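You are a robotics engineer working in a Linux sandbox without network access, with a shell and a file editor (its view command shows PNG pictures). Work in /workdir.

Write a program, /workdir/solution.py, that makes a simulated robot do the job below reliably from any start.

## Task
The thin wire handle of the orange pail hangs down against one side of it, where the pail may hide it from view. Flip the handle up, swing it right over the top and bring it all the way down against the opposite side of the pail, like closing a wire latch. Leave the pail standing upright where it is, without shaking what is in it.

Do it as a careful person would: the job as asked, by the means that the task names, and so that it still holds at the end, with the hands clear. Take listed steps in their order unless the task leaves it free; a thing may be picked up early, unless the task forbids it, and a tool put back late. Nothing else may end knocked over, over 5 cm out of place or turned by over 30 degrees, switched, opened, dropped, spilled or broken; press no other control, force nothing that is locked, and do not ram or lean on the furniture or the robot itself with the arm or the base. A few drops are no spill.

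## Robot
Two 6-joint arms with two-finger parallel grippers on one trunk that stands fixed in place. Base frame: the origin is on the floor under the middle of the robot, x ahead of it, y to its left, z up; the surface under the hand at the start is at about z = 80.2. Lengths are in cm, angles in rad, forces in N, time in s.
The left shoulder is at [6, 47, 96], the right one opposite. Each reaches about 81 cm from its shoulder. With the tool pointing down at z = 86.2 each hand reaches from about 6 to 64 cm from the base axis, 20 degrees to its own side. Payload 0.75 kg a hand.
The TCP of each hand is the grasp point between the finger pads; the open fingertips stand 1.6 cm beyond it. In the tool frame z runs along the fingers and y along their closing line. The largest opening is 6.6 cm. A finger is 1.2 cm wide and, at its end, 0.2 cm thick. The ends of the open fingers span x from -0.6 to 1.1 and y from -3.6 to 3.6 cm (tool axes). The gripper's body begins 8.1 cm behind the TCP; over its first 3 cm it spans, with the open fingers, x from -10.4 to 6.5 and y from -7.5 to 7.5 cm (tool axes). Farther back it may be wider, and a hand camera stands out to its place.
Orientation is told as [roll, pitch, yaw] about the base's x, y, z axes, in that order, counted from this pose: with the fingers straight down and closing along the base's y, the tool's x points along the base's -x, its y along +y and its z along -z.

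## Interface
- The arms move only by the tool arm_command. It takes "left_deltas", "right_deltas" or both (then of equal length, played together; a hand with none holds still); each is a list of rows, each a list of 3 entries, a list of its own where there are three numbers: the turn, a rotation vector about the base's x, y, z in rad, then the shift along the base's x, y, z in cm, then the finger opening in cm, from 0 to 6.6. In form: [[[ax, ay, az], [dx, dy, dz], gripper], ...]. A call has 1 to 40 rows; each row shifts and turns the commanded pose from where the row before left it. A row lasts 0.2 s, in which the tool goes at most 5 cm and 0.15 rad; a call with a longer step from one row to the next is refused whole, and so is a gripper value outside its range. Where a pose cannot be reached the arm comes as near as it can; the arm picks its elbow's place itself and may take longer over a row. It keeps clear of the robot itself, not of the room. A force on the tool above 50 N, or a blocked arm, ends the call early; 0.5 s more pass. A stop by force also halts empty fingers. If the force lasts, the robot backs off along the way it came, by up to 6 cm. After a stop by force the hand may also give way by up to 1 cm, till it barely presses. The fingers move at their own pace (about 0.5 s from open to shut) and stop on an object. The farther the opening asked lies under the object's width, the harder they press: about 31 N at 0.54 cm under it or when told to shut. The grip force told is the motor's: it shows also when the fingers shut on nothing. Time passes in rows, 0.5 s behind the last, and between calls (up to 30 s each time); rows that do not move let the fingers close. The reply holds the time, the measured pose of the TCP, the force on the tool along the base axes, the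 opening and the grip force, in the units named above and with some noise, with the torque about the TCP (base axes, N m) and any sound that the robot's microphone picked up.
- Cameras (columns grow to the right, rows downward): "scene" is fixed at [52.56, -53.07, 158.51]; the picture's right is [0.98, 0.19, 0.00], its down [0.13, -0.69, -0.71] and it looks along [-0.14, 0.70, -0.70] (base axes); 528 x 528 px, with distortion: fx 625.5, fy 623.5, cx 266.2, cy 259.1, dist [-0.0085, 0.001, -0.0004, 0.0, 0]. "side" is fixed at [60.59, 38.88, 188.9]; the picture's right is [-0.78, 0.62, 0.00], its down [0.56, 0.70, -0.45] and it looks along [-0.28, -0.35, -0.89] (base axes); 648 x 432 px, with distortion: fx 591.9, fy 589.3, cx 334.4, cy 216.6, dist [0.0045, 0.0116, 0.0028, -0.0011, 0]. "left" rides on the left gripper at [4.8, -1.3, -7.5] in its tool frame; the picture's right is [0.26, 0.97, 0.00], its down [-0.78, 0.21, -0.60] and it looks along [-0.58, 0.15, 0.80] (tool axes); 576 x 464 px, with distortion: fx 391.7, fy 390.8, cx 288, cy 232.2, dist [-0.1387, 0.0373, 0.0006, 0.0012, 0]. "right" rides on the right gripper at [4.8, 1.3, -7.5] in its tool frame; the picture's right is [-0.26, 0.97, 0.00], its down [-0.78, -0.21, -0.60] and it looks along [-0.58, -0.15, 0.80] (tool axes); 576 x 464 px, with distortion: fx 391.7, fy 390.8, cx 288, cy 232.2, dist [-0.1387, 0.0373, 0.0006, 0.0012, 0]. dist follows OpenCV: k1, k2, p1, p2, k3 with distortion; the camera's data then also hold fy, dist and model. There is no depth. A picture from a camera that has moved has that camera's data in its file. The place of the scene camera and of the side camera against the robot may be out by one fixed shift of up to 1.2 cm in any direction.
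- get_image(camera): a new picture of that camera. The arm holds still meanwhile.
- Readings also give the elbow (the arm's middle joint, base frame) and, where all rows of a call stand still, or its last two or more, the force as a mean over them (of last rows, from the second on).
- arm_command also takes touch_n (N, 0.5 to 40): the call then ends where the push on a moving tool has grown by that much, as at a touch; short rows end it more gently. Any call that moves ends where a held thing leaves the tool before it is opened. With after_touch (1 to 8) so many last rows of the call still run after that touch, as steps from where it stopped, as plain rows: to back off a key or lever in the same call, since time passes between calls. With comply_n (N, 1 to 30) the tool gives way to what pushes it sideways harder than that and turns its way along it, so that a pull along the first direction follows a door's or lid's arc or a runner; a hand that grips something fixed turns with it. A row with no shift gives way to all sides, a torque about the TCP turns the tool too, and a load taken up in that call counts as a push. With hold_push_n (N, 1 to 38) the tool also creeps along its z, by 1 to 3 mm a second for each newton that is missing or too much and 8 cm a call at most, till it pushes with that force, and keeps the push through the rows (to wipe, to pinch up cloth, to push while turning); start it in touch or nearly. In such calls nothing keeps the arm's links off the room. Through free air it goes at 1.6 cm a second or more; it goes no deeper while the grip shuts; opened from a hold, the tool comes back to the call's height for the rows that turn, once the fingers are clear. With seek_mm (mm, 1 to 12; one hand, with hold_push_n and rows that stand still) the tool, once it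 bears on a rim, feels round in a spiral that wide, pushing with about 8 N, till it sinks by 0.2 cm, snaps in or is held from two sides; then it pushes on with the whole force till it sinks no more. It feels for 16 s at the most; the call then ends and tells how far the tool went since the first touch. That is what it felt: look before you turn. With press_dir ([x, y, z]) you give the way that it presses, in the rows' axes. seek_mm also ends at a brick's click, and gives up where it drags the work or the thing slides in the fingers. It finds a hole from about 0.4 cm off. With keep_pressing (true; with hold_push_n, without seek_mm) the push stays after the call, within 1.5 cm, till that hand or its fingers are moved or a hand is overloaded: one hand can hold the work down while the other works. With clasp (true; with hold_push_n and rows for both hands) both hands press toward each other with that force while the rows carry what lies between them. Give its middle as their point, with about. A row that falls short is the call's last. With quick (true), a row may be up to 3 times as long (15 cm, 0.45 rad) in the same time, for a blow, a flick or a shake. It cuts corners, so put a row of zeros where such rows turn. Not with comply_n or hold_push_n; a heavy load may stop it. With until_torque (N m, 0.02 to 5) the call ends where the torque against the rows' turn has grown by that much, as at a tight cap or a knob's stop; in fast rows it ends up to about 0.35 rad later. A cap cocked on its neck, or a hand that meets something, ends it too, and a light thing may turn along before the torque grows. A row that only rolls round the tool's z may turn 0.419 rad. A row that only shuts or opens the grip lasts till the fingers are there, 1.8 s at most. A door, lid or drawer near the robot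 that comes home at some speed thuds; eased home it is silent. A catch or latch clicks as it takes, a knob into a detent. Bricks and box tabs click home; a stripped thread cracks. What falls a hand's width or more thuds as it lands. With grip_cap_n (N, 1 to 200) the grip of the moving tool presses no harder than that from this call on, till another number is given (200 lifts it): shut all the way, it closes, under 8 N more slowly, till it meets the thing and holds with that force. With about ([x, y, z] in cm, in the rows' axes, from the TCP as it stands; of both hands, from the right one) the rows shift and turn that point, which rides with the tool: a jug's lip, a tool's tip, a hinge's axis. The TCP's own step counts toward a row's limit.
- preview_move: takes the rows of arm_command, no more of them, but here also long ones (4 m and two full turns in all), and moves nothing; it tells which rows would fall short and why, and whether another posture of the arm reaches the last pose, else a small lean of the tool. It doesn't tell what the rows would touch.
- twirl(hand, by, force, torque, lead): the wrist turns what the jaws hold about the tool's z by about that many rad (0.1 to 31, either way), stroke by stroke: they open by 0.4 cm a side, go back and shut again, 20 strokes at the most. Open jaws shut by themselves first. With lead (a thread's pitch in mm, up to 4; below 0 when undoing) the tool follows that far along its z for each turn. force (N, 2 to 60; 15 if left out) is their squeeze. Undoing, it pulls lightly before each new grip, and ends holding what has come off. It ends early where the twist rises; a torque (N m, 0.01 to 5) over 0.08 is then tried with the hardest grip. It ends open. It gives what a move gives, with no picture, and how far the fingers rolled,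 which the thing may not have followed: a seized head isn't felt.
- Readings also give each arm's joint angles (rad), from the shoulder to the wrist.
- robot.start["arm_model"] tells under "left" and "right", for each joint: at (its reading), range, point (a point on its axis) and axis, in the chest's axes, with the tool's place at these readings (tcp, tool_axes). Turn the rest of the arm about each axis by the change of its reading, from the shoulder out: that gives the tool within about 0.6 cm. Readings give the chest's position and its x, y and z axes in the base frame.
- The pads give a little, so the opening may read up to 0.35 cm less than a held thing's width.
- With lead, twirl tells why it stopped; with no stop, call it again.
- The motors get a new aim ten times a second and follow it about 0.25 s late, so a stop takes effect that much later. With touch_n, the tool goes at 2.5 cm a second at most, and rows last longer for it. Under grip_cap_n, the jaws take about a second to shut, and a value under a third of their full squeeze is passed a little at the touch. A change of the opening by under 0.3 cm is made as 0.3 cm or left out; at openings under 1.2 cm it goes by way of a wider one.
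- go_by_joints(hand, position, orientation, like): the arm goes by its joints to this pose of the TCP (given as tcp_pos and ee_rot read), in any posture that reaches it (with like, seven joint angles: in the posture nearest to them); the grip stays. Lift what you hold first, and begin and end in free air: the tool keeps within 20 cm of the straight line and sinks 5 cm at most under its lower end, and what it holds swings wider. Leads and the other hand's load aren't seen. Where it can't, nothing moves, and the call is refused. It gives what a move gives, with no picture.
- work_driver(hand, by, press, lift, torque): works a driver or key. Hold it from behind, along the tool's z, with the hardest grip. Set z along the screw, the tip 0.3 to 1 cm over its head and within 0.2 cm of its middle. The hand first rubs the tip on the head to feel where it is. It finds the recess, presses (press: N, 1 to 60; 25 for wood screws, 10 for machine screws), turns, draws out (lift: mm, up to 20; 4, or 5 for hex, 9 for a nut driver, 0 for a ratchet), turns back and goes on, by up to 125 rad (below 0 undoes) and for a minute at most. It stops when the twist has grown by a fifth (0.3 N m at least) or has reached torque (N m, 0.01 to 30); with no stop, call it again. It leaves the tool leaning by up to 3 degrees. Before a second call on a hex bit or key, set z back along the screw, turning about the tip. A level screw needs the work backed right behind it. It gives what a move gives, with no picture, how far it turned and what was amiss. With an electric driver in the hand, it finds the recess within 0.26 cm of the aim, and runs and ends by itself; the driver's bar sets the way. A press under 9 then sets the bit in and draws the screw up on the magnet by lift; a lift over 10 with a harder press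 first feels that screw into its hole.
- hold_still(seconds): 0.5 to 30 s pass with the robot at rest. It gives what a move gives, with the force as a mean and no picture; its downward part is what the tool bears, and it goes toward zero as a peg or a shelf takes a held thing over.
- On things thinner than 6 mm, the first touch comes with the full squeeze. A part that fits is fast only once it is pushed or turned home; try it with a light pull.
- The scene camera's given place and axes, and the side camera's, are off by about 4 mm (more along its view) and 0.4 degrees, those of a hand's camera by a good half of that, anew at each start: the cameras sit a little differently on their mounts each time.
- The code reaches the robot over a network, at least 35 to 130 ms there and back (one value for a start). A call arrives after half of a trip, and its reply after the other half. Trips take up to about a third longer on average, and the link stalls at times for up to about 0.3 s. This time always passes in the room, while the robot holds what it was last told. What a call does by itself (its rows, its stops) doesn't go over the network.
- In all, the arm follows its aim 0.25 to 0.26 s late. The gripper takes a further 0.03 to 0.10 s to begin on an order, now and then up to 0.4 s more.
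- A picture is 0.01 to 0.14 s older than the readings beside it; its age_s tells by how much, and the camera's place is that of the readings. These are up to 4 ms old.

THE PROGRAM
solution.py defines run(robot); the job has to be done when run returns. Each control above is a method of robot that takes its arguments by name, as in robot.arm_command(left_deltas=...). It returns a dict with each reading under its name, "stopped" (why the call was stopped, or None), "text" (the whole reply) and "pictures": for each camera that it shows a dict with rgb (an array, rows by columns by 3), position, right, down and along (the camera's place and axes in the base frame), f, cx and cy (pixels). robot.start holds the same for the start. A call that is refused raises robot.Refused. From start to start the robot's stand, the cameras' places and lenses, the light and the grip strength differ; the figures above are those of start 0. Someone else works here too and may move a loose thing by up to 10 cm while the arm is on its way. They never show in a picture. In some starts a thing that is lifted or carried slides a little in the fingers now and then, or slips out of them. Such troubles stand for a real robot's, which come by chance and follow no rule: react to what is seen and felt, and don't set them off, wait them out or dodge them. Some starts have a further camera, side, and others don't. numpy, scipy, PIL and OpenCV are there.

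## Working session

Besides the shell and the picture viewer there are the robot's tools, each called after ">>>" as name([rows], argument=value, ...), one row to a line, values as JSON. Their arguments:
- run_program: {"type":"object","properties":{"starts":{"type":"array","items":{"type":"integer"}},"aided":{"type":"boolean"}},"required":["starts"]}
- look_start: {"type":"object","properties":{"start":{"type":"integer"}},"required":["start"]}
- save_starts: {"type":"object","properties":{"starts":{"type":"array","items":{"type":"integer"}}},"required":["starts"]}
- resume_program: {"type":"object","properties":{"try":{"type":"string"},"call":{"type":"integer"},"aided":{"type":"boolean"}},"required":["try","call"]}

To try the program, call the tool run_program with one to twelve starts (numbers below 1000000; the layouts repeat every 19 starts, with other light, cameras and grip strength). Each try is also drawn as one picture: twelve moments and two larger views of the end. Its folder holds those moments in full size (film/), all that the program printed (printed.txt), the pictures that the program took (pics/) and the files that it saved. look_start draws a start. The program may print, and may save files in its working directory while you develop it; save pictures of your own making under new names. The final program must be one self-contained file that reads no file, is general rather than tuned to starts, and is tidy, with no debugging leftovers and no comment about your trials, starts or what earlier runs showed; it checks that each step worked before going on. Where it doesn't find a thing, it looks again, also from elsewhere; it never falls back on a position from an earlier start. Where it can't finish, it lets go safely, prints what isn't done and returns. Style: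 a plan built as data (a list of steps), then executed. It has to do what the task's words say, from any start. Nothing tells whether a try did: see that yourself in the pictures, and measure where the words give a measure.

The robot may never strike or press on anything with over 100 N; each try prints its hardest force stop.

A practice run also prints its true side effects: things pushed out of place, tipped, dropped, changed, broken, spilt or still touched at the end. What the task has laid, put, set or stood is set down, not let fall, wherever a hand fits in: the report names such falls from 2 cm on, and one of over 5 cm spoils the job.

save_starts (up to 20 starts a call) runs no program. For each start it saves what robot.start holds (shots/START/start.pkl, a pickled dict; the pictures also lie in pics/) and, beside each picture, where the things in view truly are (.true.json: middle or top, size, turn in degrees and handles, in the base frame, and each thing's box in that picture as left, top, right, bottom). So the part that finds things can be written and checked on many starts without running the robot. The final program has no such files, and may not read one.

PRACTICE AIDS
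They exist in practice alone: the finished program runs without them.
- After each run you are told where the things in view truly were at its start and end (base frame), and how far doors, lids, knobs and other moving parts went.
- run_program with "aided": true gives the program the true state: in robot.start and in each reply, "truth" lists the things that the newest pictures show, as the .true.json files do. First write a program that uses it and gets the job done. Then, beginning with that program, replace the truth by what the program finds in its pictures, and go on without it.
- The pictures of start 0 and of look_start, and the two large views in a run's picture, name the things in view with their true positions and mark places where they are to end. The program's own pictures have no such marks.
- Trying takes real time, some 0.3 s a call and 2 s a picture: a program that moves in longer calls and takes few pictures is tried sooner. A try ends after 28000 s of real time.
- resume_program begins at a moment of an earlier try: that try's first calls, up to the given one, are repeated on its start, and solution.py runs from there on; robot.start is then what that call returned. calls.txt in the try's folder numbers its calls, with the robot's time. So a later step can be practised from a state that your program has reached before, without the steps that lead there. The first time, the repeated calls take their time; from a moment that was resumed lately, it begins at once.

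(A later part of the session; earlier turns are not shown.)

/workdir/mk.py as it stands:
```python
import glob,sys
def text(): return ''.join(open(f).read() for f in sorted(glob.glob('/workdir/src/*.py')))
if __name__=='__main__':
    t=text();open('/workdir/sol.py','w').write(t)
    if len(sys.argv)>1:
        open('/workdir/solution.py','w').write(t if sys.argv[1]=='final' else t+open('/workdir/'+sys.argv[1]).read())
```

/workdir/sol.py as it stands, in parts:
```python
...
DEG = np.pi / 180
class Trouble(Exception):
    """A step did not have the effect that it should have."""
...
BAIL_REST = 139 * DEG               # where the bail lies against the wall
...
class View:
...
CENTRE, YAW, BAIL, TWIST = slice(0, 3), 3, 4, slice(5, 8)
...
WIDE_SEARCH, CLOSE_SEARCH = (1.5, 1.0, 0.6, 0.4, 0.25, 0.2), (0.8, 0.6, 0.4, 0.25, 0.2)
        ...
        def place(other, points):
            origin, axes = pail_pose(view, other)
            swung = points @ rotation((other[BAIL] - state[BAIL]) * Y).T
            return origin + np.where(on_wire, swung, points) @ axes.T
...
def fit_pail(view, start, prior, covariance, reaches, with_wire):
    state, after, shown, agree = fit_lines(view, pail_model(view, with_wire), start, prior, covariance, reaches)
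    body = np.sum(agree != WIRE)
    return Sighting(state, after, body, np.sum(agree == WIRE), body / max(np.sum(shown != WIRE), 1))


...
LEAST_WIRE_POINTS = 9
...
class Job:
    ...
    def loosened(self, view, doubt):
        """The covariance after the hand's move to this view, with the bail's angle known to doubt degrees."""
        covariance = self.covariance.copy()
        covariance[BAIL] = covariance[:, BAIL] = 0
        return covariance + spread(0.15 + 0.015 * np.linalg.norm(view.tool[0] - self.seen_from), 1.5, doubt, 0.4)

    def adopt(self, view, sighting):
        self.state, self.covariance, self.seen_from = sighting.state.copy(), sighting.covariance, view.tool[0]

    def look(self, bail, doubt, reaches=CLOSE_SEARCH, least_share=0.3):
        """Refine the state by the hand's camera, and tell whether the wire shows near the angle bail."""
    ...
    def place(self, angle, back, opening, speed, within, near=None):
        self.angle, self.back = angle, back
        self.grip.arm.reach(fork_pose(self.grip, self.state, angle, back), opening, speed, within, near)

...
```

```bash
cd /workdir && cat src/c_view.py src/d_pail.py
```

```text
# ---------------------------------------------------------------- pictures

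PROFILE_STEP = 0.05                 # spacing of the samples across a line


class View:
    """A picture with its camera.  Those of a hand also know the tool's pose."""

    def __init__(self, picture, tool=None, opening=WIDE_OPEN, mount_shift=np.zeros(3)):
        self.axes = np.array([picture[name] for name in ("right", "down", "along")], float)
        self.position = np.array(picture["position"], float)
        self.focus = np.array([picture["f"], picture.get("fy", picture["f"])])
        self.middle = np.array([picture["cx"], picture["cy"]])
        self.distortion = picture.get("dist", np.zeros(5))
        rgb = cv2.GaussianBlur(np.asarray(picture["rgb"], np.float32), (0, 0), 0.7)
        self.warmth = (rgb[..., 0] - rgb[..., 1]) / (rgb.sum(-1) + 30)
        self.light = np.log(rgb.max(-1) + 10)
        self.whole = np.ones(self.light.shape, np.uint8)
        self.clear = self.whole.copy()
        self.tool, self.opening = tool, opening
        if tool is not None:
            self.position += tool[1] @ mount_shift
            self._mask_fingers()

    def _mask_fingers(self):
        tcp, axes = self.tool
        for side in (-1, 1):
            corners = np.concatenate([finger_point(side, self.opening, np.linspace(0, 7.5, 11), edge, outer)
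                                      for edge in (-1, 1) for outer in (0, 1)])
            hull = cv2.convexHull(self.project(tcp + corners @ axes.T).astype(np.int32))
            cv2.fillConvexPoly(self.clear, hull, 0)
            cv2.polylines(self.clear, [hull], True, 0, 9)

    def depth(self, points):
        return np.maximum((points - self.position) @ self.axes[2], 1.0)

    def project(self, points):
        flat = (points - self.position) @ self.axes[:2].T / self.depth(points)[..., None]
        x, y = flat[..., 0], flat[..., 1]
        k1, k2, p1, p2, k3 = self.distortion
        r2 = np.minimum(x * x + y * y, 2.0)
        radial = 1 + r2 * (k1 + r2 * (k2 + r2 * k3))
        bent = np.stack([x * radial + 2 * p1 * x * y + p2 * (r2 + 2 * x * x),
                         y * radial + 2 * p2 * x * y + p1 * (r2 + 2 * y * y)], -1)
        return bent * self.focus + self.middle

    @staticmethod
    def sample(channel, pixels, order=1):
        return map_coordinates(channel, [pixels[..., 1], pixels[..., 0]], order=order)


def line_strength(kinds, warmth, light):
    """How much each sample of a profile looks like its kind of line; 1 is just enough."""
    def at(profile, offset):
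        return np.roll(profile, -round(offset / PROFILE_STEP), axis=1)

    warmth, light = (gaussian_filter1d(profile, 1.0, axis=1) for profile in (warmth, light))
    warmest_beyond = at(maximum_filter1d(warmth, 13, axis=1), 0.65)
    orange = (at(warmth, -0.25) > 0.17) & (at(warmth, -0.45) > 0.17) & (warmest_beyond < 0.15)
    brightening = at(light, 0.1) - at(light, -0.1)
    strength = {
        ORANGE_EDGE: orange * (at(warmth, -0.1) - at(warmth, 0.1)) / 0.07,
        TEAL_STRIPE: (np.minimum(at(warmth, -0.45), at(warmth, 0.45)) - gaussian_filter1d(warmth, 3, axis=1)) / 0.06,
        RIM_EDGE: brightening / 0.04,
        WIRE: (np.minimum(at(light, -0.35), at(light, 0.35)) - gaussian_filter1d(light, 1.8, axis=1)) / 0.17,
        FINGER_EDGE: brightening * (at(light, -0.2) < np.log(120)) / 0.2,
    }
    return np.select([kinds[:, None] == kind for kind in strength], list(strength.values()))


# Per outline point: whether it lies in the picture, whether its line was found
# there, at which pixel, and the direction and scale (cm a pixel) across the line.
Matches = namedtuple("Matches", "shown found pixels normals scale")


def match_lines(view, outline, place, reach):
    """Search the picture across each line of the outline, up to reach to either side.

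    place takes the outline's points to the frame in which the camera is given.
    """
    points = place(outline.points)
    pixels = view.project(points)
    along = unit(view.project(place(outline.points + 0.01 * unit(outline.along))) - pixels)
    normals = along[:, ::-1] * [-1, 1]
    outward = view.project(place(outline.points + 0.01 * outline.across)) - pixels
    normals *= np.where((outward * normals).sum(1) < 0, -1, 1)[:, None]
    scale = view.depth(points) / view.focus[0]

    offsets = np.arange(-reach - 1, reach + 1.001, PROFILE_STEP)
    spots = pixels[:, None] + offsets[:, None] * (normals / scale[:, None])[:, None]
    usable = view.whole if FINGER_EDGE in outline.kinds else view.clear
    blocked = maximum_filter1d(view.sample(usable, spots, 0) == 0, 9, axis=1)
    strength = line_strength(outline.kinds, view.sample(view.warmth, spots), view.sample(view.light, spots))
    before, after = np.roll(strength, 1, axis=1), np.roll(strength, -1, axis=1)
    peaks = ((strength > 1) & (strength > before) & (strength >= after) & (np.minimum(before, after) > 0)
             & ~blocked & (np.abs(offsets) <= reach))
    best = (peaks * np.minimum(strength, 3) * np.exp(-(offsets / reach) ** 2)).argmax(1)
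    pick = np.arange(len(best)), best
    bend = np.minimum(before[pick] - 2 * strength[pick] + after[pick], -1e-6)
    offset = offsets[best] + PROFILE_STEP * np.clip((before[pick] - after[pick]) / (2 * bend), -1, 1)
    found = peaks[pick]
    return Matches(found | ~blocked[:, len(offsets) // 2], found,
                   pixels + normals * (offset / scale)[:, None], normals, scale)


def fit_lines(view, model, start, prior, covariance, reaches):
    """Move a model's parameters until its lines lie on those in the picture.

    model(x) gives (outline, place), where place(x, points) puts the outline's points
    into the camera's frame.  Gives the parameters, their covariance, and the kinds of
    the lines' points that should show and of those that do.
    """
    x, stiffness = np.array(start, float), np.linalg.inv(covariance)
    for reach in reaches:
        outline, place = model(x)
        match = match_lines(view, outline, lambda points: place(x, points), reach)

        def misses(state):
            apart = view.project(place(state, outline.points)) - match.pixels
            return (apart * match.normals).sum(1) * match.scale

        slopes = np.stack([misses(x + 1e-4 * e) - misses(x) for e in np.eye(len(x))], 1) / 1e-4
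        for _ in range(4):
            miss = misses(x)
            weights = match.found / (1 + (miss / (0.3 * reach)) ** 2) ** 2 / (0.08 + 0.2 * reach) ** 2
            information = stiffness + slopes.T @ (weights[:, None] * slopes)
            x = x - np.linalg.solve(information, stiffness @ (x - prior) + slopes.T @ (weights * miss))
    agree = match.found & (np.abs(misses(x)) < 0.06 + 0.5 * match.scale)
    return x, np.linalg.inv(information), outline.kinds[match.shown], outline.kinds[agree]


def fit_mount(view):
    """How far the hand's camera sits from its told place, judged by the fingertips; None if unsure."""
    tcp, axes = view.tool
    outline = finger_outline(view.opening)

    def model(_):
        return outline, lambda shift, points: tcp + (points - shift) @ axes.T

    shift, _, _, agree = fit_lines(view, model, np.zeros(3), np.zeros(3), 0.3 ** 2 * np.eye(3),
                                   (0.8, 0.6, 0.4, 0.2, 0.15))
    return shift if len(agree) > 0.75 * len(outline.kinds) else None


# ---------------------------------------------------------------- finding the pail
# The state holds the hinge's middle (in the terms of the tool's readings), the
# pail's yaw, the bail's angle, and the turn from the hand's true to its read orientation.

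CENTRE, YAW, BAIL, TWIST = slice(0, 3), 3, 4, slice(5, 8)
GRID_CELL = 0.3
WIDE_SEARCH, CLOSE_SEARCH = (1.5, 1.0, 0.6, 0.4, 0.25, 0.2), (0.8, 0.6, 0.4, 0.25, 0.2)


def spread(centre, yaw, bail, twist):
    """A covariance of the state from standard deviations (cm, degrees)."""
    return np.diag(np.r_[np.broadcast_to(centre, 3), yaw * DEG, bail * DEG, [twist * DEG] * 3] ** 2)


def pail_pose(view, state):
    """The pail's origin and axes as they appear to a camera at its told place."""
    origin, axes = state[CENTRE], rotation(state[YAW] * Z)
    if view.tool is None:
        return origin, axes
    twist = rotation(state[TWIST])
    return view.tool[0] + twist @ (origin - view.tool[0]), twist @ axes


def pail_model(view, with_wire):
    def model(state):
        origin, axes = pail_pose(view, state)
        eye = (view.position - origin) @ axes
        outline = body_outline(eye)
        if with_wire:
            outline = Outline(*map(np.concatenate, zip(outline, wire_outline(eye, state[BAIL]))))
        on_wire = (outline.kinds == WIRE)[:, None]

        def place(other, points):
            origin, axes = pail_pose(view, other)
            swung = points @ rotation((other[BAIL] - state[BAIL]) * Y).T
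            return origin + np.where(on_wire, swung, points) @ axes.T
        return outline, place
    return model


# body and wire count the outline's points that agree with the picture;
# share is the part that agrees of the body's points that should show.
Sighting = namedtuple("Sighting", "state covariance body wire share")


def fit_pail(view, start, prior, covariance, reaches, with_wire):
    state, after, shown, agree = fit_lines(view, pail_model(view, with_wire), start, prior, covariance, reaches)
    body = np.sum(agree != WIRE)
    return Sighting(state, after, body, np.sum(agree == WIRE), body / max(np.sum(shown != WIRE), 1))


def ring_score(view, grid, radius, channel, least_slope):
    """For each point of a level grid, how clearly the channel rises outward across a ring round it."""
    pixels = view.project(grid)
    slope = np.stack(np.gradient(cv2.GaussianBlur(view.sample(channel, pixels), (0, 0), 1.0))[::-1], -1)
    clear = cv2.erode(view.sample(view.clear, pixels, 0), np.ones((7, 7), np.uint8))
    slope *= (clear / (np.linalg.norm(slope, axis=-1) + least_slope))[..., None]
    ticks = np.arange(-35, 36) * GRID_CELL
    offsets = np.stack(np.meshgrid(ticks, ticks), -1)
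    kernel = unit(offsets) * np.exp(-((np.linalg.norm(offsets, axis=-1, keepdims=True) - radius) / 0.35) ** 2)
    return sum(cv2.filter2D(slope[..., k], -1, kernel[..., k], borderType=cv2.BORDER_CONSTANT) for k in (0, 1))


def likely_places(view, count=8):
    """Places of the hinge's middle at which the picture shows a rim and the top of an orange band."""
    xs, ys = np.arange(15, 105, GRID_CELL), np.arange(-70, 70, GRID_CELL)
    grid = np.stack(np.broadcast_arrays(xs[None], ys[:, None], BENCH_Z + HINGE_HEIGHT), -1)
    rim = ring_score(view, grid + RIM_Z * Z, RIM_INNER, view.light, 0.02)
    band = ring_score(view, grid + BAND_TOP_Z * Z, wall_radius(BAND_TOP_Z), view.warmth.clip(0.08, 0.25), 0.01)
    score, places = rim + 2 * band, []
    for _ in range(count):
        row, column = np.unravel_index(score.argmax(), score.shape)
        places.append(grid[row, column])
        cv2.circle(score, (int(column), int(row)), 6, float(score.min()), -1)
    return places


def find_pail(view):
    """The pail's body, searched for over the whole bench in one picture; None if it is not there."""
    states = [np.r_[place, 0, BAIL_REST, 0, 0, 0] for place in likely_places(view)]
    best = max((fit_pail(view, state, state, spread([4, 4, 1.5], 1, 1, 4), (1.2, 0.8, 0.5, 0.3), False)
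                for state in states), key=lambda sighting: sighting.body)
    return best if best.body >= 70 else None


def recognise_pail(view, state, covariance):
    """The pail's body near its expected place in a hand's picture; None if it is not there."""
    turns = np.arange(-12, 13, 3) * DEG
    starts = [state + np.r_[np.zeros(5), tilt * view.axes[0] + pan * view.axes[1]] for tilt in turns for pan in turns]
    best = max((fit_pail(view, start, state, covariance, WIDE_SEARCH, False) for start in starts),
               key=lambda sighting: sighting.body)
    return best if best.body >= 90 and best.share > 0.45 and np.linalg.norm(best.state[TWIST]) < 11 * DEG else None


def wire_evidence(view, state):
    """How many points of the wire the picture shows where the state has them."""
    origin, axes = pail_pose(view, state)
    outline = wire_outline((view.position - origin) @ axes, state[BAIL])
    if not len(outline.kinds):
        return 0
    return match_lines(view, outline, lambda points: origin + points @ axes.T, 0.3).found.sum()


def find_bail(sighted, known_yaw):
    """The yaw and the bail's angle that best explain some (view, state) pairs; None if no wire shows.

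    The bail hangs on either side at any yaw, or it was left standing near the top.
    """
    guesses = [(yaw, side * BAIL_REST) for side in (1, -1) for yaw in np.arange(-90, 90, 2) * DEG]
    guesses += [(known_yaw, angle) for angle in np.arange(-20, 21, 2) * DEG]
    evidence = gaussian_filter1d([sum(wire_evidence(view, np.r_[state[CENTRE], guess, state[TWIST]])
                                      for view, state in sighted) for guess in guesses], 0.7, output=float)
    return guesses[evidence.argmax()] if evidence.max() > 8 * len(sighted) else None
```

```bash
cd /workdir && cat src/e_arm.py src/f_fork.py
```

```text
# ---------------------------------------------------------------- the arm

FINGERS_DOWN = np.diag([-1.0, 1.0, -1.0])   # the tool's axes at roll = pitch = yaw = 0
TURN_LENGTH = 15.0                          # cm of travel that count as much as a turn of 1 rad
ROW_SHIFT, ROW_TURN, CALL_ROWS = 4.0, 0.13, 40
LEAST_MOVE, MOST_LAG = 0.06, 6 * DEG


class Arm:
    """One arm, moved in joint space.

    A joint with friction stops short of its command by a lag that depends on the
    way it last moved.  Both lags are learnt from the readings and added in advance.
    """

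    def __init__(self, robot, name):
        self.robot, self.name = robot, name
        model = robot.start["arm_model"][name]
        chest, chest_axes = np.array(robot.start["chest position"]), np.array(robot.start["chest axes"])
        self.start_joints = np.array(model["at"])
        self.limits = np.array(model["range"]).T
        self.pivots = chest + np.array(model["point"]) @ chest_axes
        self.joint_axes = np.array(model["axis"]) @ chest_axes
        self.start_tool = (chest + np.array(model["tcp"]) @ chest_axes,
                           Rotation.from_matrix((np.array(model["tool_axes"]) @ chest_axes).T).as_matrix())
        self.shoulder = self.pivots[1]
        self.lags = np.zeros((2, len(self.start_joints)))       # going down, going up
        self.heading = np.zeros(len(self.start_joints), int)
        self._read(robot.start)
        self.command = self.tool

    def _read(self, reply):
        orientation = Rotation.from_euler("xyz", reply[self.name + "_ee_rot"]).as_matrix() @ FINGERS_DOWN
        self.tool = np.array(reply[self.name + "_tcp_pos"]), orientation
        self.opening = reply[self.name + "_opening"]
        self.joints = self.solve(self.tool, reply[self.name + "_joint angles"])[0]

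    def forward(self, joints):
        """The tool's pose at these joint angles, and its Jacobian."""
        turn, shift, pivots, axes = np.eye(3), np.zeros(3), [], []
        turns = rotation(self.joint_axes * (joints - self.start_joints)[:, None])
        for pivot, axis, own in zip(self.pivots, self.joint_axes, turns):
            pivots.append(turn @ pivot + shift)
            axes.append(turn @ axis)
            shift, turn = shift + turn @ (pivot - own @ pivot), turn @ own
        tcp = turn @ self.start_tool[0] + shift
        jacobian = np.hstack([np.cross(axes, tcp - pivots), TURN_LENGTH * np.array(axes)]).T
        return (tcp, turn @ self.start_tool[1]), jacobian

    def solve(self, pose, near):
        """Joint angles for a pose in the posture of near, and by how much they miss it."""
        joints = np.array(near, float)
        for _ in range(60):
            (tcp, axes), jacobian = self.forward(joints)
            miss = np.r_[pose[0] - tcp, TURN_LENGTH * rotation_vector(pose[1] @ axes.T)]
            if np.linalg.norm(miss) < 0.005:
                break
            change = jacobian.T @ np.linalg.solve(jacobian @ jacobian.T + 0.5 * np.eye(6), miss)
            joints = np.clip(joints + change / max(1, np.abs(change).max() / 0.3), *self.limits)
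        return joints, np.linalg.norm(miss)

    def move(self, goal, opening, speed):
        """Go straight in joint space to goal, at about speed cm a second."""
        start, every = self.joints, np.arange(len(goal))
        (tcp, axes), jacobian = self.forward(goal)
        moving = np.abs(goal - start) * np.linalg.norm(jacobian, axis=0) > LEAST_MOVE
        turned = moving & ((goal > start) != self.heading)
        self.heading = np.where(turned, 1 - self.heading, self.heading)
        lag = self.lags[self.heading, every]
        length = max(np.linalg.norm(tcp - self.tool[0]),
                     TURN_LENGTH * np.linalg.norm(rotation_vector(axes @ self.tool[1].T)))
        progress = np.linspace(0, 1, int(length / (0.2 * speed)) + 2)
        if length > 4:
            progress = (1 - np.cos(np.pi * progress)) / 2
        self._send([self.forward(start + lag + part * (goal - start))[0] for part in progress], opening)

        # A miss just after a turn tells of friction; any other, of a load that shifts both lags.
        miss = moving * (goal - self.joints)
        self.lags[self.heading, every] += np.where(turned, 0.9, 0.7) * miss
        self.lags[1 - self.heading, every] += np.where(turned, 0.0, 0.7) * miss
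        self.lags = np.clip(self.lags, -MOST_LAG, MOST_LAG)

    def _send(self, poses, opening):
        rows = []
        for tcp, axes in poses:
            shift, turn = tcp - self.command[0], rotation_vector(axes @ self.command[1].T)
            count = int(max(np.linalg.norm(shift) / ROW_SHIFT, np.linalg.norm(turn) / ROW_TURN)) + 1
            rows += [[(turn / count).tolist(), (shift / count).tolist(), float(opening)]] * count
            self.command = tcp, axes
        for first in range(0, len(rows), CALL_ROWS):
            reply = self.robot.arm_command(**{self.name + "_deltas": rows[first:first + CALL_ROWS]})
            self._read(reply)
            if reply["stopped"]:
                self.command = self.tool
                raise Trouble(f"the {self.name} arm was stopped: {reply['stopped']}")

    def reach(self, pose, opening, speed, within, near=None):
        """Bring the tool to a pose, and correct it till it is within that many cm."""
        goal, miss = self.solve(pose, self.joints if near is None else near)
        if miss > 0.3:
            raise Trouble(f"the {self.name} arm cannot reach there")
        for _ in range(5):
            self.move(goal, opening, speed)
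            off = np.linalg.norm(self.tool[0] - pose[0])
            if off < within:
                return
        if off > within + 0.5:
            raise Trouble(f"the {self.name} hand stays {off:.1f} cm off its goal")


# ---------------------------------------------------------------- the fork
# How the hand holds the wire at each angle of the bail.  The fingers point along the
# hinge, leaning toward +x and pitching down, and roll so that the tool's x points away
# from the hinge.  They cross the wire at radius from the hinge, reach past it by depth,
# and have it nearer to the finger that bears it by offset.

STANCES = np.array([
    # angle radius depth  roll  lean pitch opening offset  (degrees, cm)
    [-139,    7.3,  0.8, -125,   -5,   14,    2.6,  -0.9],
    [-125,    7.9,  1.0, -116,   -5,   11,    2.4,  -0.8],
    [-90,     8.4,  1.0,  -86,    0,    9,    2.0,  -0.7],
    [-45,     8.6,  1.0,  -43,    4,   10,    1.6,  -0.5],
    [-12,     8.6,  1.0,  -12,    8,   11,    1.3,  -0.3],
    [12,      8.6,  1.0,   11,   10,   11,    1.3,   0.3],
    [45,      8.6,  1.1,   42,   13,   10,    1.6,   0.5],
    [90,      8.4,  1.1,   86,   15,    7,    2.0,   0.6],
    [125,     7.9,  1.1,  107,   15,   10,    2.5,   0.6],
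    [139,     7.3,  0.8,  111,   15,   14,    2.7,  0.65],
]) * [DEG, 1, 1, DEG, DEG, DEG, 1, 1]

Stance = namedtuple("Stance", "angle radius depth roll lean pitch opening offset")

# The arm, the side of the pail that it works on (+1 is +y), and how much more
# than the table says it leans on the far side to get its wrist within reach.
Grip = namedtuple("Grip", "arm side stretch")


def stance_at(angle):
    return Stance(*(np.interp(angle, STANCES[:, 0], column) for column in STANCES.T))


def fork_pose(grip, state, angle, back=0.0):
    """The tool's pose for the bail at this angle, drawn back along the fingers by back."""
    stance = stance_at(angle)
    lean = stance.lean + grip.stretch * np.clip(0.5 + angle / np.pi, 0, 1)
    level = X * np.sin(lean) - grip.side * Y * np.cos(lean)
    fingers = level * np.cos(stance.pitch) - Z * np.sin(stance.pitch)
    closing = unit(np.cross(fingers, bail_radial(stance.roll)))
    axes = np.column_stack([np.cross(closing, fingers), closing, fingers])
    phase = np.arcsin((stance.radius / BAIL_REACH) ** (1 / BAIL_FULLNESS))
    wire = bail_points(angle, phase) * [1, grip.side, 1]
    tcp = wire - axes @ [TIP_MIDDLE_X, -grip.side * stance.offset, TIP_Z - stance.depth + back]
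    yaw = rotation(state[YAW] * Z)
    return state[CENTRE] + yaw @ tcp, rotation(state[TWIST]) @ yaw @ axes
```

```bash
cd /workdir && cat src/g_job.py; cat dbg.py
```

```text
# ---------------------------------------------------------------- the job

# Joint angles that serve either arm: fingers toward the middle, and fingers down to look over the bench.
SIDEWAYS_POSTURE = np.array([0.3, 0.7, 0.0, 1.2, 1.2, 1.2, 1.2])
LOOKOUTS = [np.array([turn, -0.25, 0.0, 1.35, 0.0, 1.7, 0.0]) for turn in (0.0, 0.5, 0.8, 1.1)]
LEAST_ELBOW_BEND, ROLL_RESERVE = 0.55, 7 * DEG
OVERVIEW_ANGLES, OVERVIEW_BACK = np.array([20, -30, 55]) * DEG, 18.0
FREE_SPEED, NEAR_SPEED, CARRY_SPEED = 12.0, 2.0, 3.0        # cm a second
LOWEST_EMPTY = 125 * DEG                                    # lower, an empty fork would press on a resting bail
LEAST_WIRE_POINTS = 9
ATTEMPTS = 5


def steps_between(start, end, longest):
    return np.linspace(start, end, int(np.ceil(abs(end - start) / longest)) + 1)[1:]


def overview_posture(grip, state):
    """The joint angles at the first overview; None if the arm cannot do the whole swing in this way."""
    arm = grip.arm
    first, _ = arm.solve(fork_pose(grip, state, OVERVIEW_ANGLES[0], OVERVIEW_BACK), SIDEWAYS_POSTURE)
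    for end in (BAIL_REST, -BAIL_REST):
        joints = first
        for angle in steps_between(OVERVIEW_ANGLES[0], end, 25 * DEG):
            joints, miss = arm.solve(fork_pose(grip, state, angle), joints)
            if miss > 0.05 or joints[3] < LEAST_ELBOW_BEND or abs(joints[-1]) > arm.limits[1, -1] - ROLL_RESERVE:
                return None
    return first


class Job:
    """What is known of the pail and of the working hand, and the steps that act on them."""

    def __init__(self, robot):
        self.robot = robot
        self.arms = {name: Arm(robot, name) for name in ("left", "right")}
        self.fixed_cameras = [camera for camera in robot.start["pictures"] if camera not in self.arms]
        self.mount_shifts = {name: [] for name in self.arms}
        self.state, self.covariance = np.zeros(8), None
        self.seen_from = None               # the TCP at the last look
        self.stood_at = None                # the pail's place when the wire was taken
        self.way = None                     # the sign of the bail's angle at the end
        self.grip = None
        self.angle = self.back = None       # the fork's place while the hand is at the pail
        self.done = False

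    # -------- looking

    def view(self, camera):
        picture = self.robot.get_image(camera=camera)["pictures"][camera]
        if camera not in self.arms:
            return View(picture)
        arm, shifts = self.arms[camera], self.mount_shifts[camera]
        shift = fit_mount(View(picture, arm.tool, arm.opening)) if arm.opening > WIDE_OPEN - 0.3 else None
        if shift is not None:
            shifts.append(shift)
        return View(picture, arm.tool, arm.opening, np.median(shifts or [np.zeros(3)], axis=0))

    def search(self, cameras):
        """The hinge's middle as these cameras show it; None if none of them does."""
        sightings = [find_pail(self.view(camera)) for camera in cameras]
        places = [sighting.state[CENTRE] for sighting in sightings if sighting]
        return np.mean(places, axis=0) if places else None

    def loosened(self, view, doubt):
        """The covariance after the hand's move to this view, with the bail's angle known to doubt degrees."""
        covariance = self.covariance.copy()
        covariance[BAIL] = covariance[:, BAIL] = 0
        return covariance + spread(0.15 + 0.015 * np.linalg.norm(view.tool[0] - self.seen_from), 1.5, doubt, 0.4)

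    def adopt(self, view, sighting):
        self.state, self.covariance, self.seen_from = sighting.state.copy(), sighting.covariance, view.tool[0]

    def look(self, bail, doubt, reaches=CLOSE_SEARCH, least_share=0.3):
        """Refine the state by the hand's camera, and tell whether the wire shows near the angle bail."""
        view = self.view(self.grip.arm.name)
        self.state[BAIL] = bail
        sighting = fit_pail(view, self.state, self.state, self.loosened(view, doubt), reaches, True)
        if sighting.share < least_share:
            raise Trouble("the pail is not where it was")
        self.adopt(view, sighting)
        return sighting.wire >= LEAST_WIRE_POINTS and abs(self.state[BAIL] - bail) < (1 + 2 * doubt) * DEG

    # -------- moving

    def place(self, angle, back, opening, speed, within, near=None):
        self.angle, self.back = angle, back
        self.grip.arm.reach(fork_pose(self.grip, self.state, angle, back), opening, speed, within, near)

    def circle(self, angle, back, within=4.0):
        """Go round the hinge with open fingers, clear of the pail."""
        for between in steps_between(self.angle, angle, 45 * DEG)[:-1]:
            self.place(between, max(back, self.back), WIDE_OPEN, FREE_SPEED, 4.0)
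        self.place(angle, back, WIDE_OPEN, min(back, FREE_SPEED), within)

    def swing(self, angle):
        """Go round the hinge with the wire between the fingers."""
        for between in steps_between(self.angle, angle, 10 * DEG):
            self.place(between, 0.0, stance_at(between).opening, CARRY_SPEED, 0.4)

    def draw_out(self):
        if self.back < 3:
            self.place(self.angle, 3.0, stance_at(self.angle).opening, NEAR_SPEED, 1.0)

    def retreat(self):
        """Take the hand straight back from the pail, and then to where it began."""
        if self.angle is not None:
            self.draw_out()
            self.place(self.angle, OVERVIEW_BACK, WIDE_OPEN, FREE_SPEED, 4.0)
            self.circle(OVERVIEW_ANGLES[0], OVERVIEW_BACK)
            self.grip.arm.move(self.grip.arm.start_joints, WIDE_OPEN, FREE_SPEED)
            self.angle = self.back = None

    # -------- steps

    def survey(self):
        centre = self.search(self.fixed_cameras)
        doubt = 1.5 if centre is not None else 4.0
        for posture in LOOKOUTS:
            if centre is None:
                for arm in self.arms.values():
                    arm.move(posture, WIDE_OPEN, FREE_SPEED)
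                centre = self.search(self.fixed_cameras + list(self.arms))
        if centre is None:
            raise Trouble("the pail is not to be seen")
        self.state[CENTRE], self.state[TWIST] = centre, 0
        self.covariance = spread(doubt, 5, 0.5, 4)

    def come_beside(self):
        hands = [("left", 1), ("right", -1)][::1 if self.state[CENTRE][1] > 0 else -1]
        for stretch in np.arange(0, 21, 5) * DEG:
            for name, side in hands:
                self.grip = Grip(self.arms[name], side, stretch)
                posture = overview_posture(self.grip, self.state)
                if posture is not None:
                    return self.place(OVERVIEW_ANGLES[0], OVERVIEW_BACK, WIDE_OPEN, FREE_SPEED, 4.0, posture)
        raise Trouble("neither hand can follow the bail all the way round")

    def confirm(self):
        centre = self.search(self.fixed_cameras)
        if centre is not None and np.linalg.norm(centre - self.state[CENTRE]) > 1.5 * self.covariance[0, 0] ** 0.5:
            raise Trouble("the pail has been moved")

    def inspect(self):
        overviews, self.seen_from = [], self.grip.arm.tool[0]
        for angle in OVERVIEW_ANGLES:
            if angle != self.angle:
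                self.circle(angle, OVERVIEW_BACK)
            view = self.view(self.grip.arm.name)
            sighting = recognise_pail(view, self.state, self.loosened(view, 0.5))
            if sighting:
                self.adopt(view, sighting)
                overviews.append((view, sighting.state))
        if not overviews:
            raise Trouble("the pail is not where it was")
        found = find_bail(overviews, self.state[YAW])
        if found is None:
            raise Trouble("the wire is not to be seen")
        turn = found[0] - self.state[YAW]
        self.state[[YAW, BAIL]] = found
        if abs(turn) > 15 * DEG:
            raise Trouble("the hinge lies another way than the hand was set for")
        if self.stood_at is None:
            self.way = -np.sign(self.state[BAIL])
        self.done = self.state[BAIL] == self.way * BAIL_REST

    def hover(self, back, ahead=0):
        bail = self.state[BAIL]
        self.circle(bail + self.way * ahead * DEG, back, 0.1 * back)
        if not self.look(bail, 0.3, WIDE_SEARCH):
            raise Trouble("the wire is not where it was")

    def take(self):
        self.stood_at = self.state[CENTRE].copy()
        for back in (1.7, 0.0):
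            self.place(self.angle, back, stance_at(self.angle).opening, NEAR_SPEED, 0.25)
            if not self.look(self.angle, 2.0):
                raise Trouble("the wire is not between the fingers")

    def carry(self, angles):
        """Swing on through these angles; against a dark wall the wire need not show at each of them."""
        seen = []
        for angle in np.array(angles) * DEG:
            if angle > self.way * self.angle:
                self.swing(self.way * angle)
                seen.append(self.look(self.angle, 3.0, least_share=0.0))
                if np.linalg.norm(self.state[CENTRE] - self.stood_at) > 2.5:
                    raise Trouble("the pail is being dragged along")
        if seen and not any(seen):
            if abs(self.angle) < LOWEST_EMPTY:
                self.swing(np.sign(self.angle) * LOWEST_EMPTY)      # lowers it if it is there after all
            raise Trouble("the wire is not between the fingers")

    def release(self):
        self.draw_out()
        self.circle(self.angle, 9.0)
        self.done = self.look(self.way * BAIL_REST, 1.5, WIDE_SEARCH)
        if not self.done:
            raise Trouble("the bail does not lie against the pail")


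# Distances are in cm back from the wire; angles are in degrees, and grow the way that the bail goes.
PLAN = [
    ("find the pail", Job.survey, {}),
    ("bring a hand beside the pail", Job.come_beside, {}),
    ("see that the pail is still there", Job.confirm, {}),
    ("find the bail", Job.inspect, {}),
    ("move to the wire", Job.hover, dict(back=14)),
    ("come nearer", Job.hover, dict(back=8)),
    ("rehearse the lift, to learn the arm's lags", Job.hover, dict(back=5, ahead=35)),
    ("stop before the wire", Job.hover, dict(back=4)),
    ("take the wire between the fingers", Job.take, {}),
    ("flip the bail up", Job.carry, dict(angles=[-122, -105])),
    ("swing the bail over the top", Job.carry, dict(angles=[-75, -35, 35, 80])),
    ("bring the bail down", Job.carry, dict(angles=[105, 124])),
    ("lay the bail against the wall", Job.carry, dict(angles=[141])),
    ("draw the fingers out", Job.release, {}),
]


def run(robot):
    job = Job(robot)
    failures = (Trouble, robot.Refused)
    for _ in range(ATTEMPTS):
        for name, step, arguments in PLAN:
            try:
                step(job, **arguments)
            except failures as failure:
                print(f"Could not {name}: {failure}.")
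                break
            if job.done:
                break
        try:
            job.retreat()
        except failures as failure:
            print(f"Could not take the hand away: {failure}.")
            break
        if job.done:
            break
    print("The bail lies against the opposite side of the pail." if job.done else
          "Not done: the bail does not lie against the opposite side of the pail.")


# ---- debug wrapper
import pickle as _pickle, traceback as _tb
np.set_printoptions(precision=2,suppress=True,linewidth=170)
class Rec:
    def __init__(s,robot): s._r=robot;s.log=[];s.start=robot.start;s.Refused=robot.Refused;s.truth=None;s._t(robot.start);s.time=0
    def _t(s,r):
        for t in r.get('truth') or []:
            if t['name']=='wire bail': s.truth=t
    def __getattr__(s,n):
        def f(**k):
            r=getattr(s._r,n)(**k);s.log.append((n,k,r));s._t(r);s.time=r.get('time',s.time);return r
        return f
    def note(s,*a): s.log.append(('note',a,None))
_run=run;_fit=fit_pail;_rec=None
def fit_pail(view,start,prior,covariance,reaches,with_wire):
    s=_fit(view,start,prior,covariance,reaches,with_wire)
    if with_wire and _rec is not None:
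        t=_rec.truth;_rec.note('fit',start.copy(),prior.copy(),covariance.copy(),s.state.copy(),view.tool,view.opening,view.position)
        print(f'   look#{len([1 for e in _rec.log if e[0]!="note"])} t={_rec.time:.0f} body {s.body} wire {s.wire} share {s.share:.2f} centre',s.state[:3],'d',s.state[:3]-prior[:3],'yaw,bail,twist',s.state[3:]/DEG,
              *(['| true',np.array(t['pivot']),round(np.degrees(np.arctan2(t['axis'][0],-t['axis'][1])),1),-t['now']] if t else []))
    return s
_reach=Arm.reach;_move=Arm.move
def _m(self,goal,opening,speed):
    start=self.joints.copy();_move(self,goal,opening,speed);_rec.note('move',self.name,start,goal.copy(),self.joints.copy(),self.lags.copy(),self.heading.copy(),self.command)
    self.__dict__.setdefault('_offs',[]).append(np.linalg.norm(self.tool[0]-self.forward(goal)[0][0]))
def _r(self,pose,*a,**k):
    self._offs=[]
    try:_reach(self,pose,*a,**k)
    finally:
        if max(self._offs+[0])>.45:print('      reach',np.array(self._offs))
Arm.move=_m;Arm.reach=_r
def _wrap(name,f):
    def g(job,**k):
        print('==',name,k);r=f(job,**k)
        if f.__name__ in('survey','come_beside'):print('   state',job.state[:3],job.state[3:]/DEG,job.grip and (job.grip.arm.name,job.grip.stretch/DEG))
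        return r
    return g
PLAN[:]=[(n,_wrap(n,f),a) for n,f,a in PLAN]
def run(robot):
    global _rec
    _rec=Rec(robot)
    try:_run(_rec)
    except Exception:print(_tb.format_exc())
    finally:_pickle.dump((_rec.start,_rec.log),open('log.pkl','wb'));print('.'*1500)
```

```bash
cd /workdir && python3 - <<'EOF'
p='src/g_job.py';s=open(p).read()
old=s[s.index("    def look(self"):s.index("    # -------- moving")]
new='''    def look(self, bail, doubt):
        """Refine the state by the hand's camera, and tell whether the wire shows near the angle bail."""
        view, standing_off = self.view(self.grip.arm.name), self.back >= CLEAR_OF_WIRE
        self.state[BAIL] = bail
        sighting = fit_pail(view, self.state, self.state, self.loosened(view, doubt),
                            WIDE_SEARCH if standing_off else CLOSE_SEARCH, True)
        if standing_off and sighting.share < LEAST_SHARE:
            raise Trouble("the pail is not where it was")
        if sighting.body + sighting.wire >= LEAST_POINTS:
            self.adopt(view, sighting)
        return sighting.wire >= LEAST_WIRE_POINTS and abs(sighting.state[BAIL] - bail) < (1 + 2 * doubt) * DEG

'''
s=s.replace(old,new)
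s=s.replace("LEAST_WIRE_POINTS = 9\n","CLEAR_OF_WIRE = 3.0                                         # this far back, the fingers are out of its way\nLEAST_POINTS, LEAST_WIRE_POINTS, LEAST_SHARE = 20, 9, 0.42  # what a sighting needs in order to count\n")
s=s.replace("""        if self.back < 3:
            self.place(self.angle, 3.0,""","""        if self.back < CLEAR_OF_WIRE:
            self.place(self.angle, CLEAR_OF_WIRE,""")
s=s.replace("self.look(bail, 0.3, WIDE_SEARCH)","self.look(bail, 0.3)")
s=s.replace("self.look(self.angle, 3.0, least_share=0.0)","self.look(self.angle, 3.0)")
s=s.replace("self.look(self.way * BAIL_REST, 1.5, WIDE_SEARCH)","self.look(self.way * BAIL_REST, 1.5)")
s=s.replace("[-75, -35, 35, 80]","[-60, -30, 35, 80]")
open(p,'w').write(s)
EOF
python3 mk.py dbg.py && python3 -m pyflakes sol.py; awk 'length>120{print FILENAME": "FNR": "length}' sol.py; cat stats.py; cat ana.py
```

```text
import sys,glob,re,collections,numpy as np
D=collections.defaultdict(list)
for pat in sys.argv[1:]:
  for f in sorted(glob.glob(f'runs/{pat}*/printed.txt')):
    step=None;k=0
    for l in open(f):
        if l.startswith('=='):step=l[3:].split('{')[0].strip();k=0
        m=re.search(r'look#\d+ t=\d+ body (\d+) wire (\d+) share ([\d.]+) centre \[.*?\] d \[(.*?)\]',l)
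        if m:D[step,k].append((int(m[1]),int(m[2]),float(m[3]),np.linalg.norm([float(x) for x in m[4].split()])));k+=1
for key,v in D.items():
    v=np.array(v);print(f'{key[0][:32]:32} {key[1]} n={len(v):3} body {np.sort(v[:,0])[:3].astype(int)} wire {np.sort(v[:,1])[:4].astype(int)} share {np.sort(v[:,2])[:4]} med {np.median(v[:,2]):.2f} maxd {v[:,3].max():.2f}')
import sys,pickle,glob,numpy as np
np.set_printoptions(precision=2,suppress=True,linewidth=170)
for run in sorted(glob.glob(f'/workdir/runs/{sys.argv[1]}*')):
    try: st,log=pickle.load(open(run+'/log.pkl','rb'))
    except Exception as e: print(run,e);continue
    n=0;last=None;out=[];T=0
    for e in log:
        if e[0]=='note':continue
        n+=1;r=e[2];T=r.get('time',T)
        t={x['name']:x for x in r.get('truth') or []}
        for l in r['text'].split('\n'):
            if any(w in l for w in('sound','hear','click','thud','stopped')):out.append(f'   #{n} {l}')
        if 'wire bail' in t:
            b=t['wire bail'];cur=np.r_[b['pivot'],b['axis']]
            if last is not None and np.abs(cur-last).max()>1e-6:out.append(f'   #{n} t={T} bail {-b["now"]} moved {cur-last}')
            last=cur
    print(run.split('/')[-1],'calls',n,'time',T);print('\n'.join(out))
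python3.13: No module named pyflakes
```

>>> run_program(starts=[1,2,3,6,8,9], aided=true)

```text
start 1: the program ran to its end; ended at 110 s after 76 calls; force stops 0; side effects: none; picture: runs/015_start1/film.png
truly, at the start (base frame, cm): wire bail middle [64.7, -19.1, 90.7], turned to -139.0 degrees (shut 139.0, open 0.0); vice jaw middle [37.6, 66.8, 87.4], slid to 0.0 (shut 0.0, open 8.0); vice screw bar middle [30.1, 67.7, 85.0], turned to 0.0 degrees (shut 0.0, open 200.0)
truly, at the end (base frame, cm): wire bail middle [54.1, -17.8, 90.7], turned to 139.0 degrees (shut 139.0, open 0.0); vice jaw middle [37.6, 66.8, 87.4], slid to 0.0 (shut 0.0, open 8.0); vice screw bar middle [30.1, 67.7, 85.0], turned to 0.0 degrees (shut 0.0, open 200.0)
truly, parts that move: wire bail turns from 139 (shut) to 0 (open) degrees: -139 at the start, -139 to 139 on the way, 139 at the end; vice jaw slides from 0 (shut) to 80 (open) mm: 0 at the start, 0 to 0 on the way, 0 at the end; vice screw bar turns from 0 (shut) to 200 (open) degrees: 0 at the start, 0 to 0 on the way, 0 at the end
 -1.67  -3.77   1.13] | true [ 59.4 -18.5  96.9] -6.9 -80.0
== bring the bail down {'angles': [105, 124]}
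   look#61 t=84 body 92 wire 26 share 0.79 centre [ 59.11 -18.16  96.67] d [-0.02 -0.01  0.02] yaw,bail,twist [  -6.15 -106.51   -1.48   -3.75    1.18] | true [ 59.4 -18.5  96.9] -6.9 -106.1
   look#64 t=87 body 98 wire 28 share 0.88 centre [ 59.08 -18.22  96.67] d [-0.03 -0.06  0.  ] yaw,bail,twist [  -6.24 -125.81   -1.27   -3.82    1.2 ] | true [ 59.4 -18.5  96.9] -6.9 -125.7
== lay the bail against the wall {'angles': [141]}
   look#67 t=89 body 83 wire 27 share 0.84 centre [ 59.03 -18.26  96.65] d [-0.05 -0.04 -0.02] yaw,bail,twist [  -6.37 -139.09   -1.16   -3.89    1.3 ] | true [ 59.4 -18.5  96.9] -6.9 -139.0
== draw the fingers out {}
   look#70 t=93 body 103 wire 24 share 0.77 centre [ 59.04 -18.21  96.69] d [0.01 0.05 0.04] yaw,bail,twist [  -6.16 -138.89   -0.97   -3.9     1.28] | true [ 59.4 -18.5  96.9] -6.9 -139.0
The bail lies against the opposite side of the pail.
............................................................................................................................................................................................................................................................................................................................................................................................................................................................................................................................................................................................................................................................................................................................................................................................................................................................................................................................................................................................................................................................................................................................................................................................................................................................................................................................................................................................................................................................................................................................................................

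start 2: the program ran to its end; ended at 106 s after 74 calls; force stops 0; side effects: none; picture: runs/015_start2/film.png
truly, at the start (base frame, cm): wire bail middle [60.1, 9.8, 91.0], turned to -139.0 degrees (shut 139.0, open 0.0)
truly, at the end (base frame, cm): wire bail middle [49.4, 8.9, 91.0], turned to 139.0 degrees (shut 139.0, open 0.0)
truly, parts that move: wire bail turns from 139 (shut) to 0 (open) degrees: -139 at the start, -139 to 139 on the way, 139 at the end
.33 -80.61  -2.01  -1.35  -1.42] | true [54.7  9.4 97.2] 4.6 -79.8
== bring the bail down {'angles': [105, 124]}
   look#59 t=80 body 66 wire 25 share 0.61 centre [55.61  9.79 98.16] d [ 0.1   0.08 -0.09] yaw,bail,twist [   4.02 -105.19   -2.54   -1.14   -1.38] | true [54.7  9.4 97.2] 4.6 -105.0
   look#62 t=83 body 69 wire 31 share 0.68 centre [55.6   9.79 98.16] d [-0.01  0.   -0.01] yaw,bail,twist [   4.75 -126.63   -2.6    -1.02   -1.35] | true [54.7  9.4 97.2] 4.6 -126.6
== lay the bail against the wall {'angles': [141]}
   look#65 t=86 body 54 wire 19 share 0.60 centre [55.56  9.73 98.12] d [-0.04 -0.06 -0.03] yaw,bail,twist [   4.52 -138.82   -2.6    -1.03   -1.34] | true [54.7  9.4 97.2] 4.6 -139.0
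== draw the fingers out {}
   look#68 t=90 body 99 wire 21 share 0.81 centre [55.55  9.7  98.08] d [-0.01 -0.03 -0.05] yaw,bail,twist [   4.33 -138.8    -2.53   -1.19   -1.38] | true [54.7  9.4 97.2] 4.6 -139.0
      reach [0.54]
The bail lies against the opposite side of the pail.
............................................................................................................................................................................................................................................................................................................................................................................................................................................................................................................................................................................................................................................................................................................................................................................................................................................................................................................................................................................................................................................................................................................................................................................................................................................................................................................................................................................................................................................................................................................................................................

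start 3: the program ran to its end; ended at 112 s after 75 calls; force stops 0; side effects: none; picture: runs/015_start3/film.png
truly, at the start (base frame, cm): wire bail middle [58.4, 7.2, 89.5], turned to -139.0 degrees (shut 139.0, open 0.0); paint pail middle [53.0, 7.2, 88.6], turned -90.0 degrees
truly, at the end (base frame, cm): wire bail middle [47.7, 7.2, 89.5], turned to 139.0 degrees (shut 139.0, open 0.0); paint pail middle [53.0, 7.2, 88.6], turned -90.0 degrees
truly, parts that move: wire bail turns from 139 (shut) to 0 (open) degrees: -139 at the start, -139 to 139 on the way, 139 at the end
-0.35 -79.72   0.68   1.34   0.09] | true [53.   7.2 95.6] 0.0 -79.5
== bring the bail down {'angles': [105, 124]}
   look#60 t=84 body 74 wire 29 share 0.62 centre [52.68  6.95 95.35] d [-0.05  0.   -0.04] yaw,bail,twist [  -0.69 -106.26    0.74    1.39    0.03] | true [53.   7.2 95.6] 0.0 -105.9
   look#63 t=88 body 69 wire 36 share 0.64 centre [52.7   6.99 95.33] d [ 0.02  0.04 -0.02] yaw,bail,twist [  -0.51 -125.93    0.91    1.35    0.03] | true [53.   7.2 95.6] 0.0 -125.7
== lay the bail against the wall {'angles': [141]}
   look#66 t=90 body 74 wire 26 share 0.70 centre [52.75  7.04 95.35] d [0.04 0.05 0.02] yaw,bail,twist [  -0.47 -139.03    1.02    1.26    0.02] | true [53.   7.2 95.6] 0.0 -139.0
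== draw the fingers out {}
   look#69 t=95 body 102 wire 23 share 0.77 centre [52.77  6.93 95.37] d [ 0.02 -0.11  0.02] yaw,bail,twist [  -0.93 -138.86    1.07    1.27    0.29] | true [53.   7.2 95.6] 0.0 -139.0
      reach [0.57]
The bail lies against the opposite side of the pail.
............................................................................................................................................................................................................................................................................................................................................................................................................................................................................................................................................................................................................................................................................................................................................................................................................................................................................................................................................................................................................................................................................................................................................................................................................................................................................................................................................................................................................................................................................................................................................................

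start 6: the program ran to its end; ended at 113 s after 77 calls; force stops 0; side effects: none; picture: runs/015_start6/film.png
truly, at the start (base frame, cm): wire bail middle [63.5, 11.0, 90.0], turned to -139.0 degrees (shut 139.0, open 0.0); paint pail middle [58.2, 11.3, 89.2], turned -94.0 degrees
truly, at the end (base frame, cm): wire bail middle [52.9, 11.6, 90.0], turned to 139.0 degrees (shut 139.0, open 0.0); paint pail middle [58.2, 11.3, 89.2], turned -94.0 degrees
truly, parts that move: wire bail turns from 139 (shut) to 0 (open) degrees: -139 at the start, -139 to 139 on the way, 139 at the end
il,twist [ -3.64 -81.91  -1.4    0.46  -0.47] | true [58.2 11.3 96.2] -4.0 -81.4
== bring the bail down {'angles': [105, 124]}
   look#62 t=86 body 65 wire 24 share 0.62 centre [58.46 11.5  96.68] d [ 0.06 -0.02 -0.02] yaw,bail,twist [  -4.63 -106.47   -1.36    0.56   -0.5 ] | true [58.2 11.3 96.2] -4.0 -106.0
   look#65 t=90 body 64 wire 29 share 0.76 centre [58.45 11.52 96.67] d [-0.01  0.03 -0.01] yaw,bail,twist [  -4.41 -125.73   -1.23    0.59   -0.51] | true [58.2 11.3 96.2] -4.0 -125.4
== lay the bail against the wall {'angles': [141]}
   look#68 t=92 body 46 wire 21 share 0.66 centre [58.44 11.53 96.65] d [-0.02  0.01 -0.02] yaw,bail,twist [  -4.62 -138.79   -1.2     0.56   -0.57] | true [58.2 11.3 96.2] -4.0 -139.0
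== draw the fingers out {}
   look#71 t=96 body 102 wire 22 share 0.81 centre [58.42 11.5  96.72] d [-0.01 -0.03  0.06] yaw,bail,twist [  -4.54 -138.96   -1.29    0.48   -0.65] | true [58.2 11.3 96.2] -4.0 -139.0
The bail lies against the opposite side of the pail.
............................................................................................................................................................................................................................................................................................................................................................................................................................................................................................................................................................................................................................................................................................................................................................................................................................................................................................................................................................................................................................................................................................................................................................................................................................................................................................................................................................................................................................................................................................................................................................

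start 8: the program ran to its end; ended at 109 s after 75 calls; force stops 0; side effects: none; picture: runs/015_start8/film.png
truly, at the start (base frame, cm): wire bail middle [56.1, -0.8, 90.5], turned to -139.0 degrees (shut 139.0, open 0.0); old toothbrush middle [50.1, 59.1, 81.0], turned -4.0 degrees
truly, at the end (base frame, cm): wire bail middle [45.5, -1.0, 90.5], turned to 139.0 degrees (shut 139.0, open 0.0); old toothbrush middle [50.1, 59.1, 81.0], turned -4.0 degrees
truly, parts that move: wire bail turns from 139 (shut) to 0 (open) degrees: -139 at the start, -139 to 139 on the way, 139 at the end
.02] yaw,bail,twist [  0.42 -81.74   0.19   2.28  -0.39] | true [50.8 -0.9 96.6] 0.6 -81.4
== bring the bail down {'angles': [105, 124]}
   look#60 t=82 body 84 wire 20 share 0.73 centre [51.09 -1.   96.7 ] d [ 0.04 -0.02  0.03] yaw,bail,twist [   1.21 -106.72   -0.21    2.31   -0.33] | true [50.8 -0.9 96.6] 0.6 -106.5
   look#63 t=85 body 77 wire 32 share 0.85 centre [51.05 -1.03 96.72] d [-0.04 -0.03  0.02] yaw,bail,twist [   0.78 -125.91   -0.36    2.28   -0.31] | true [50.8 -0.9 96.6] 0.6 -125.8
== lay the bail against the wall {'angles': [141]}
   look#66 t=88 body 79 wire 24 share 0.88 centre [51.1  -1.01 96.74] d [0.05 0.01 0.01] yaw,bail,twist [   0.64 -139.01   -0.33    2.11   -0.39] | true [50.8 -0.9 96.6] 0.6 -139.0
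== draw the fingers out {}
   look#69 t=92 body 101 wire 23 share 0.77 centre [51.11 -0.93 96.76] d [0.01 0.08 0.02] yaw,bail,twist [   0.9  -138.94   -0.21    2.07   -0.57] | true [50.8 -0.9 96.6] 0.6 -139.0
The bail lies against the opposite side of the pail.
............................................................................................................................................................................................................................................................................................................................................................................................................................................................................................................................................................................................................................................................................................................................................................................................................................................................................................................................................................................................................................................................................................................................................................................................................................................................................................................................................................................................................................................................................................................................................................

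start 9: the program ran to its end; ended at 111 s after 74 calls; force stops 0; side effects: none; picture: runs/015_start9/film.png
truly, at the start (base frame, cm): wire bail middle [62.2, -13.3, 91.2], turned to -139.0 degrees (shut 139.0, open 0.0); vice jaw middle [30.5, 71.0, 87.8], slid to 0.0 (shut 0.0, open 8.0); vice screw bar middle [23.0, 71.5, 85.4], turned to 0.0 degrees (shut 0.0, open 200.0); paint pail middle [56.9, -13.0, 90.4], turned -94.0 degrees
truly, at the end (base frame, cm): wire bail middle [51.6, -12.6, 91.2], turned to 139.0 degrees (shut 139.0, open 0.0); vice jaw middle [30.5, 71.0, 87.8], slid to 0.0 (shut 0.0, open 8.0); vice screw bar middle [23.0, 71.5, 85.4], turned to 0.0 degrees (shut 0.0, open 200.0); paint pail middle [56.9, -12.9, 90.4], turned -93.0 degrees
truly, parts that move: wire bail turns from 139 (shut) to 0 (open) degrees: -139 at the start, -139 to 139 on the way, 139 at the end; vice jaw slides from 0 (shut) to 80 (open) mm: 0 at the start, 0 to 0 on the way, 0 at the end; vice screw bar turns from 0 (shut) to 200 (open) degrees: 0 at the start, 0 to 0 on the way, 0 at the end
| true [ 56.9 -12.9  97.3] -3.4 -77.9
== bring the bail down {'angles': [105, 124]}
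   look#59 t=83 body 86 wire 19 share 0.75 centre [ 59.02 -15.02  98.58] d [ 0.18  0.18 -0.14] yaw,bail,twist [  -4.77 -104.84    3.09   -1.85   -3.52] | true [ 56.9 -12.9  97.3] -2.9 -104.7
   look#62 t=87 body 92 wire 29 share 0.89 centre [ 59.01 -14.8   98.59] d [-0.01  0.22  0.01] yaw,bail,twist [  -5.01 -126.12    3.12   -1.89   -3.61] | true [ 56.9 -12.9  97.3] -2.9 -126.0
== lay the bail against the wall {'angles': [141]}
   look#65 t=90 body 74 wire 25 share 0.82 centre [ 58.92 -14.71  98.65] d [-0.09  0.09  0.06] yaw,bail,twist [  -4.79 -139.02    3.26   -1.99   -3.63] | true [ 56.9 -12.9  97.3] -2.9 -139.0
== draw the fingers out {}
   look#68 t=94 body 100 wire 23 share 0.79 centre [ 58.91 -14.56  98.8 ] d [-0.01  0.15  0.16] yaw,bail,twist [  -4.4  -139.08    3.5    -2.64   -3.61] | true [ 56.9 -12.9  97.3] -2.9 -139.0
      reach [0.49]
The bail lies against the opposite side of the pail.
.............................................................................................................................................................................................................................................................................................................................................................................................................................................................................................................................................................................................................................................................................................................................................................................................................................................................................................................................................................................................................................................................................................................................................................................................................................................................................................................................................................................................................................................................................................................................................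...............
```

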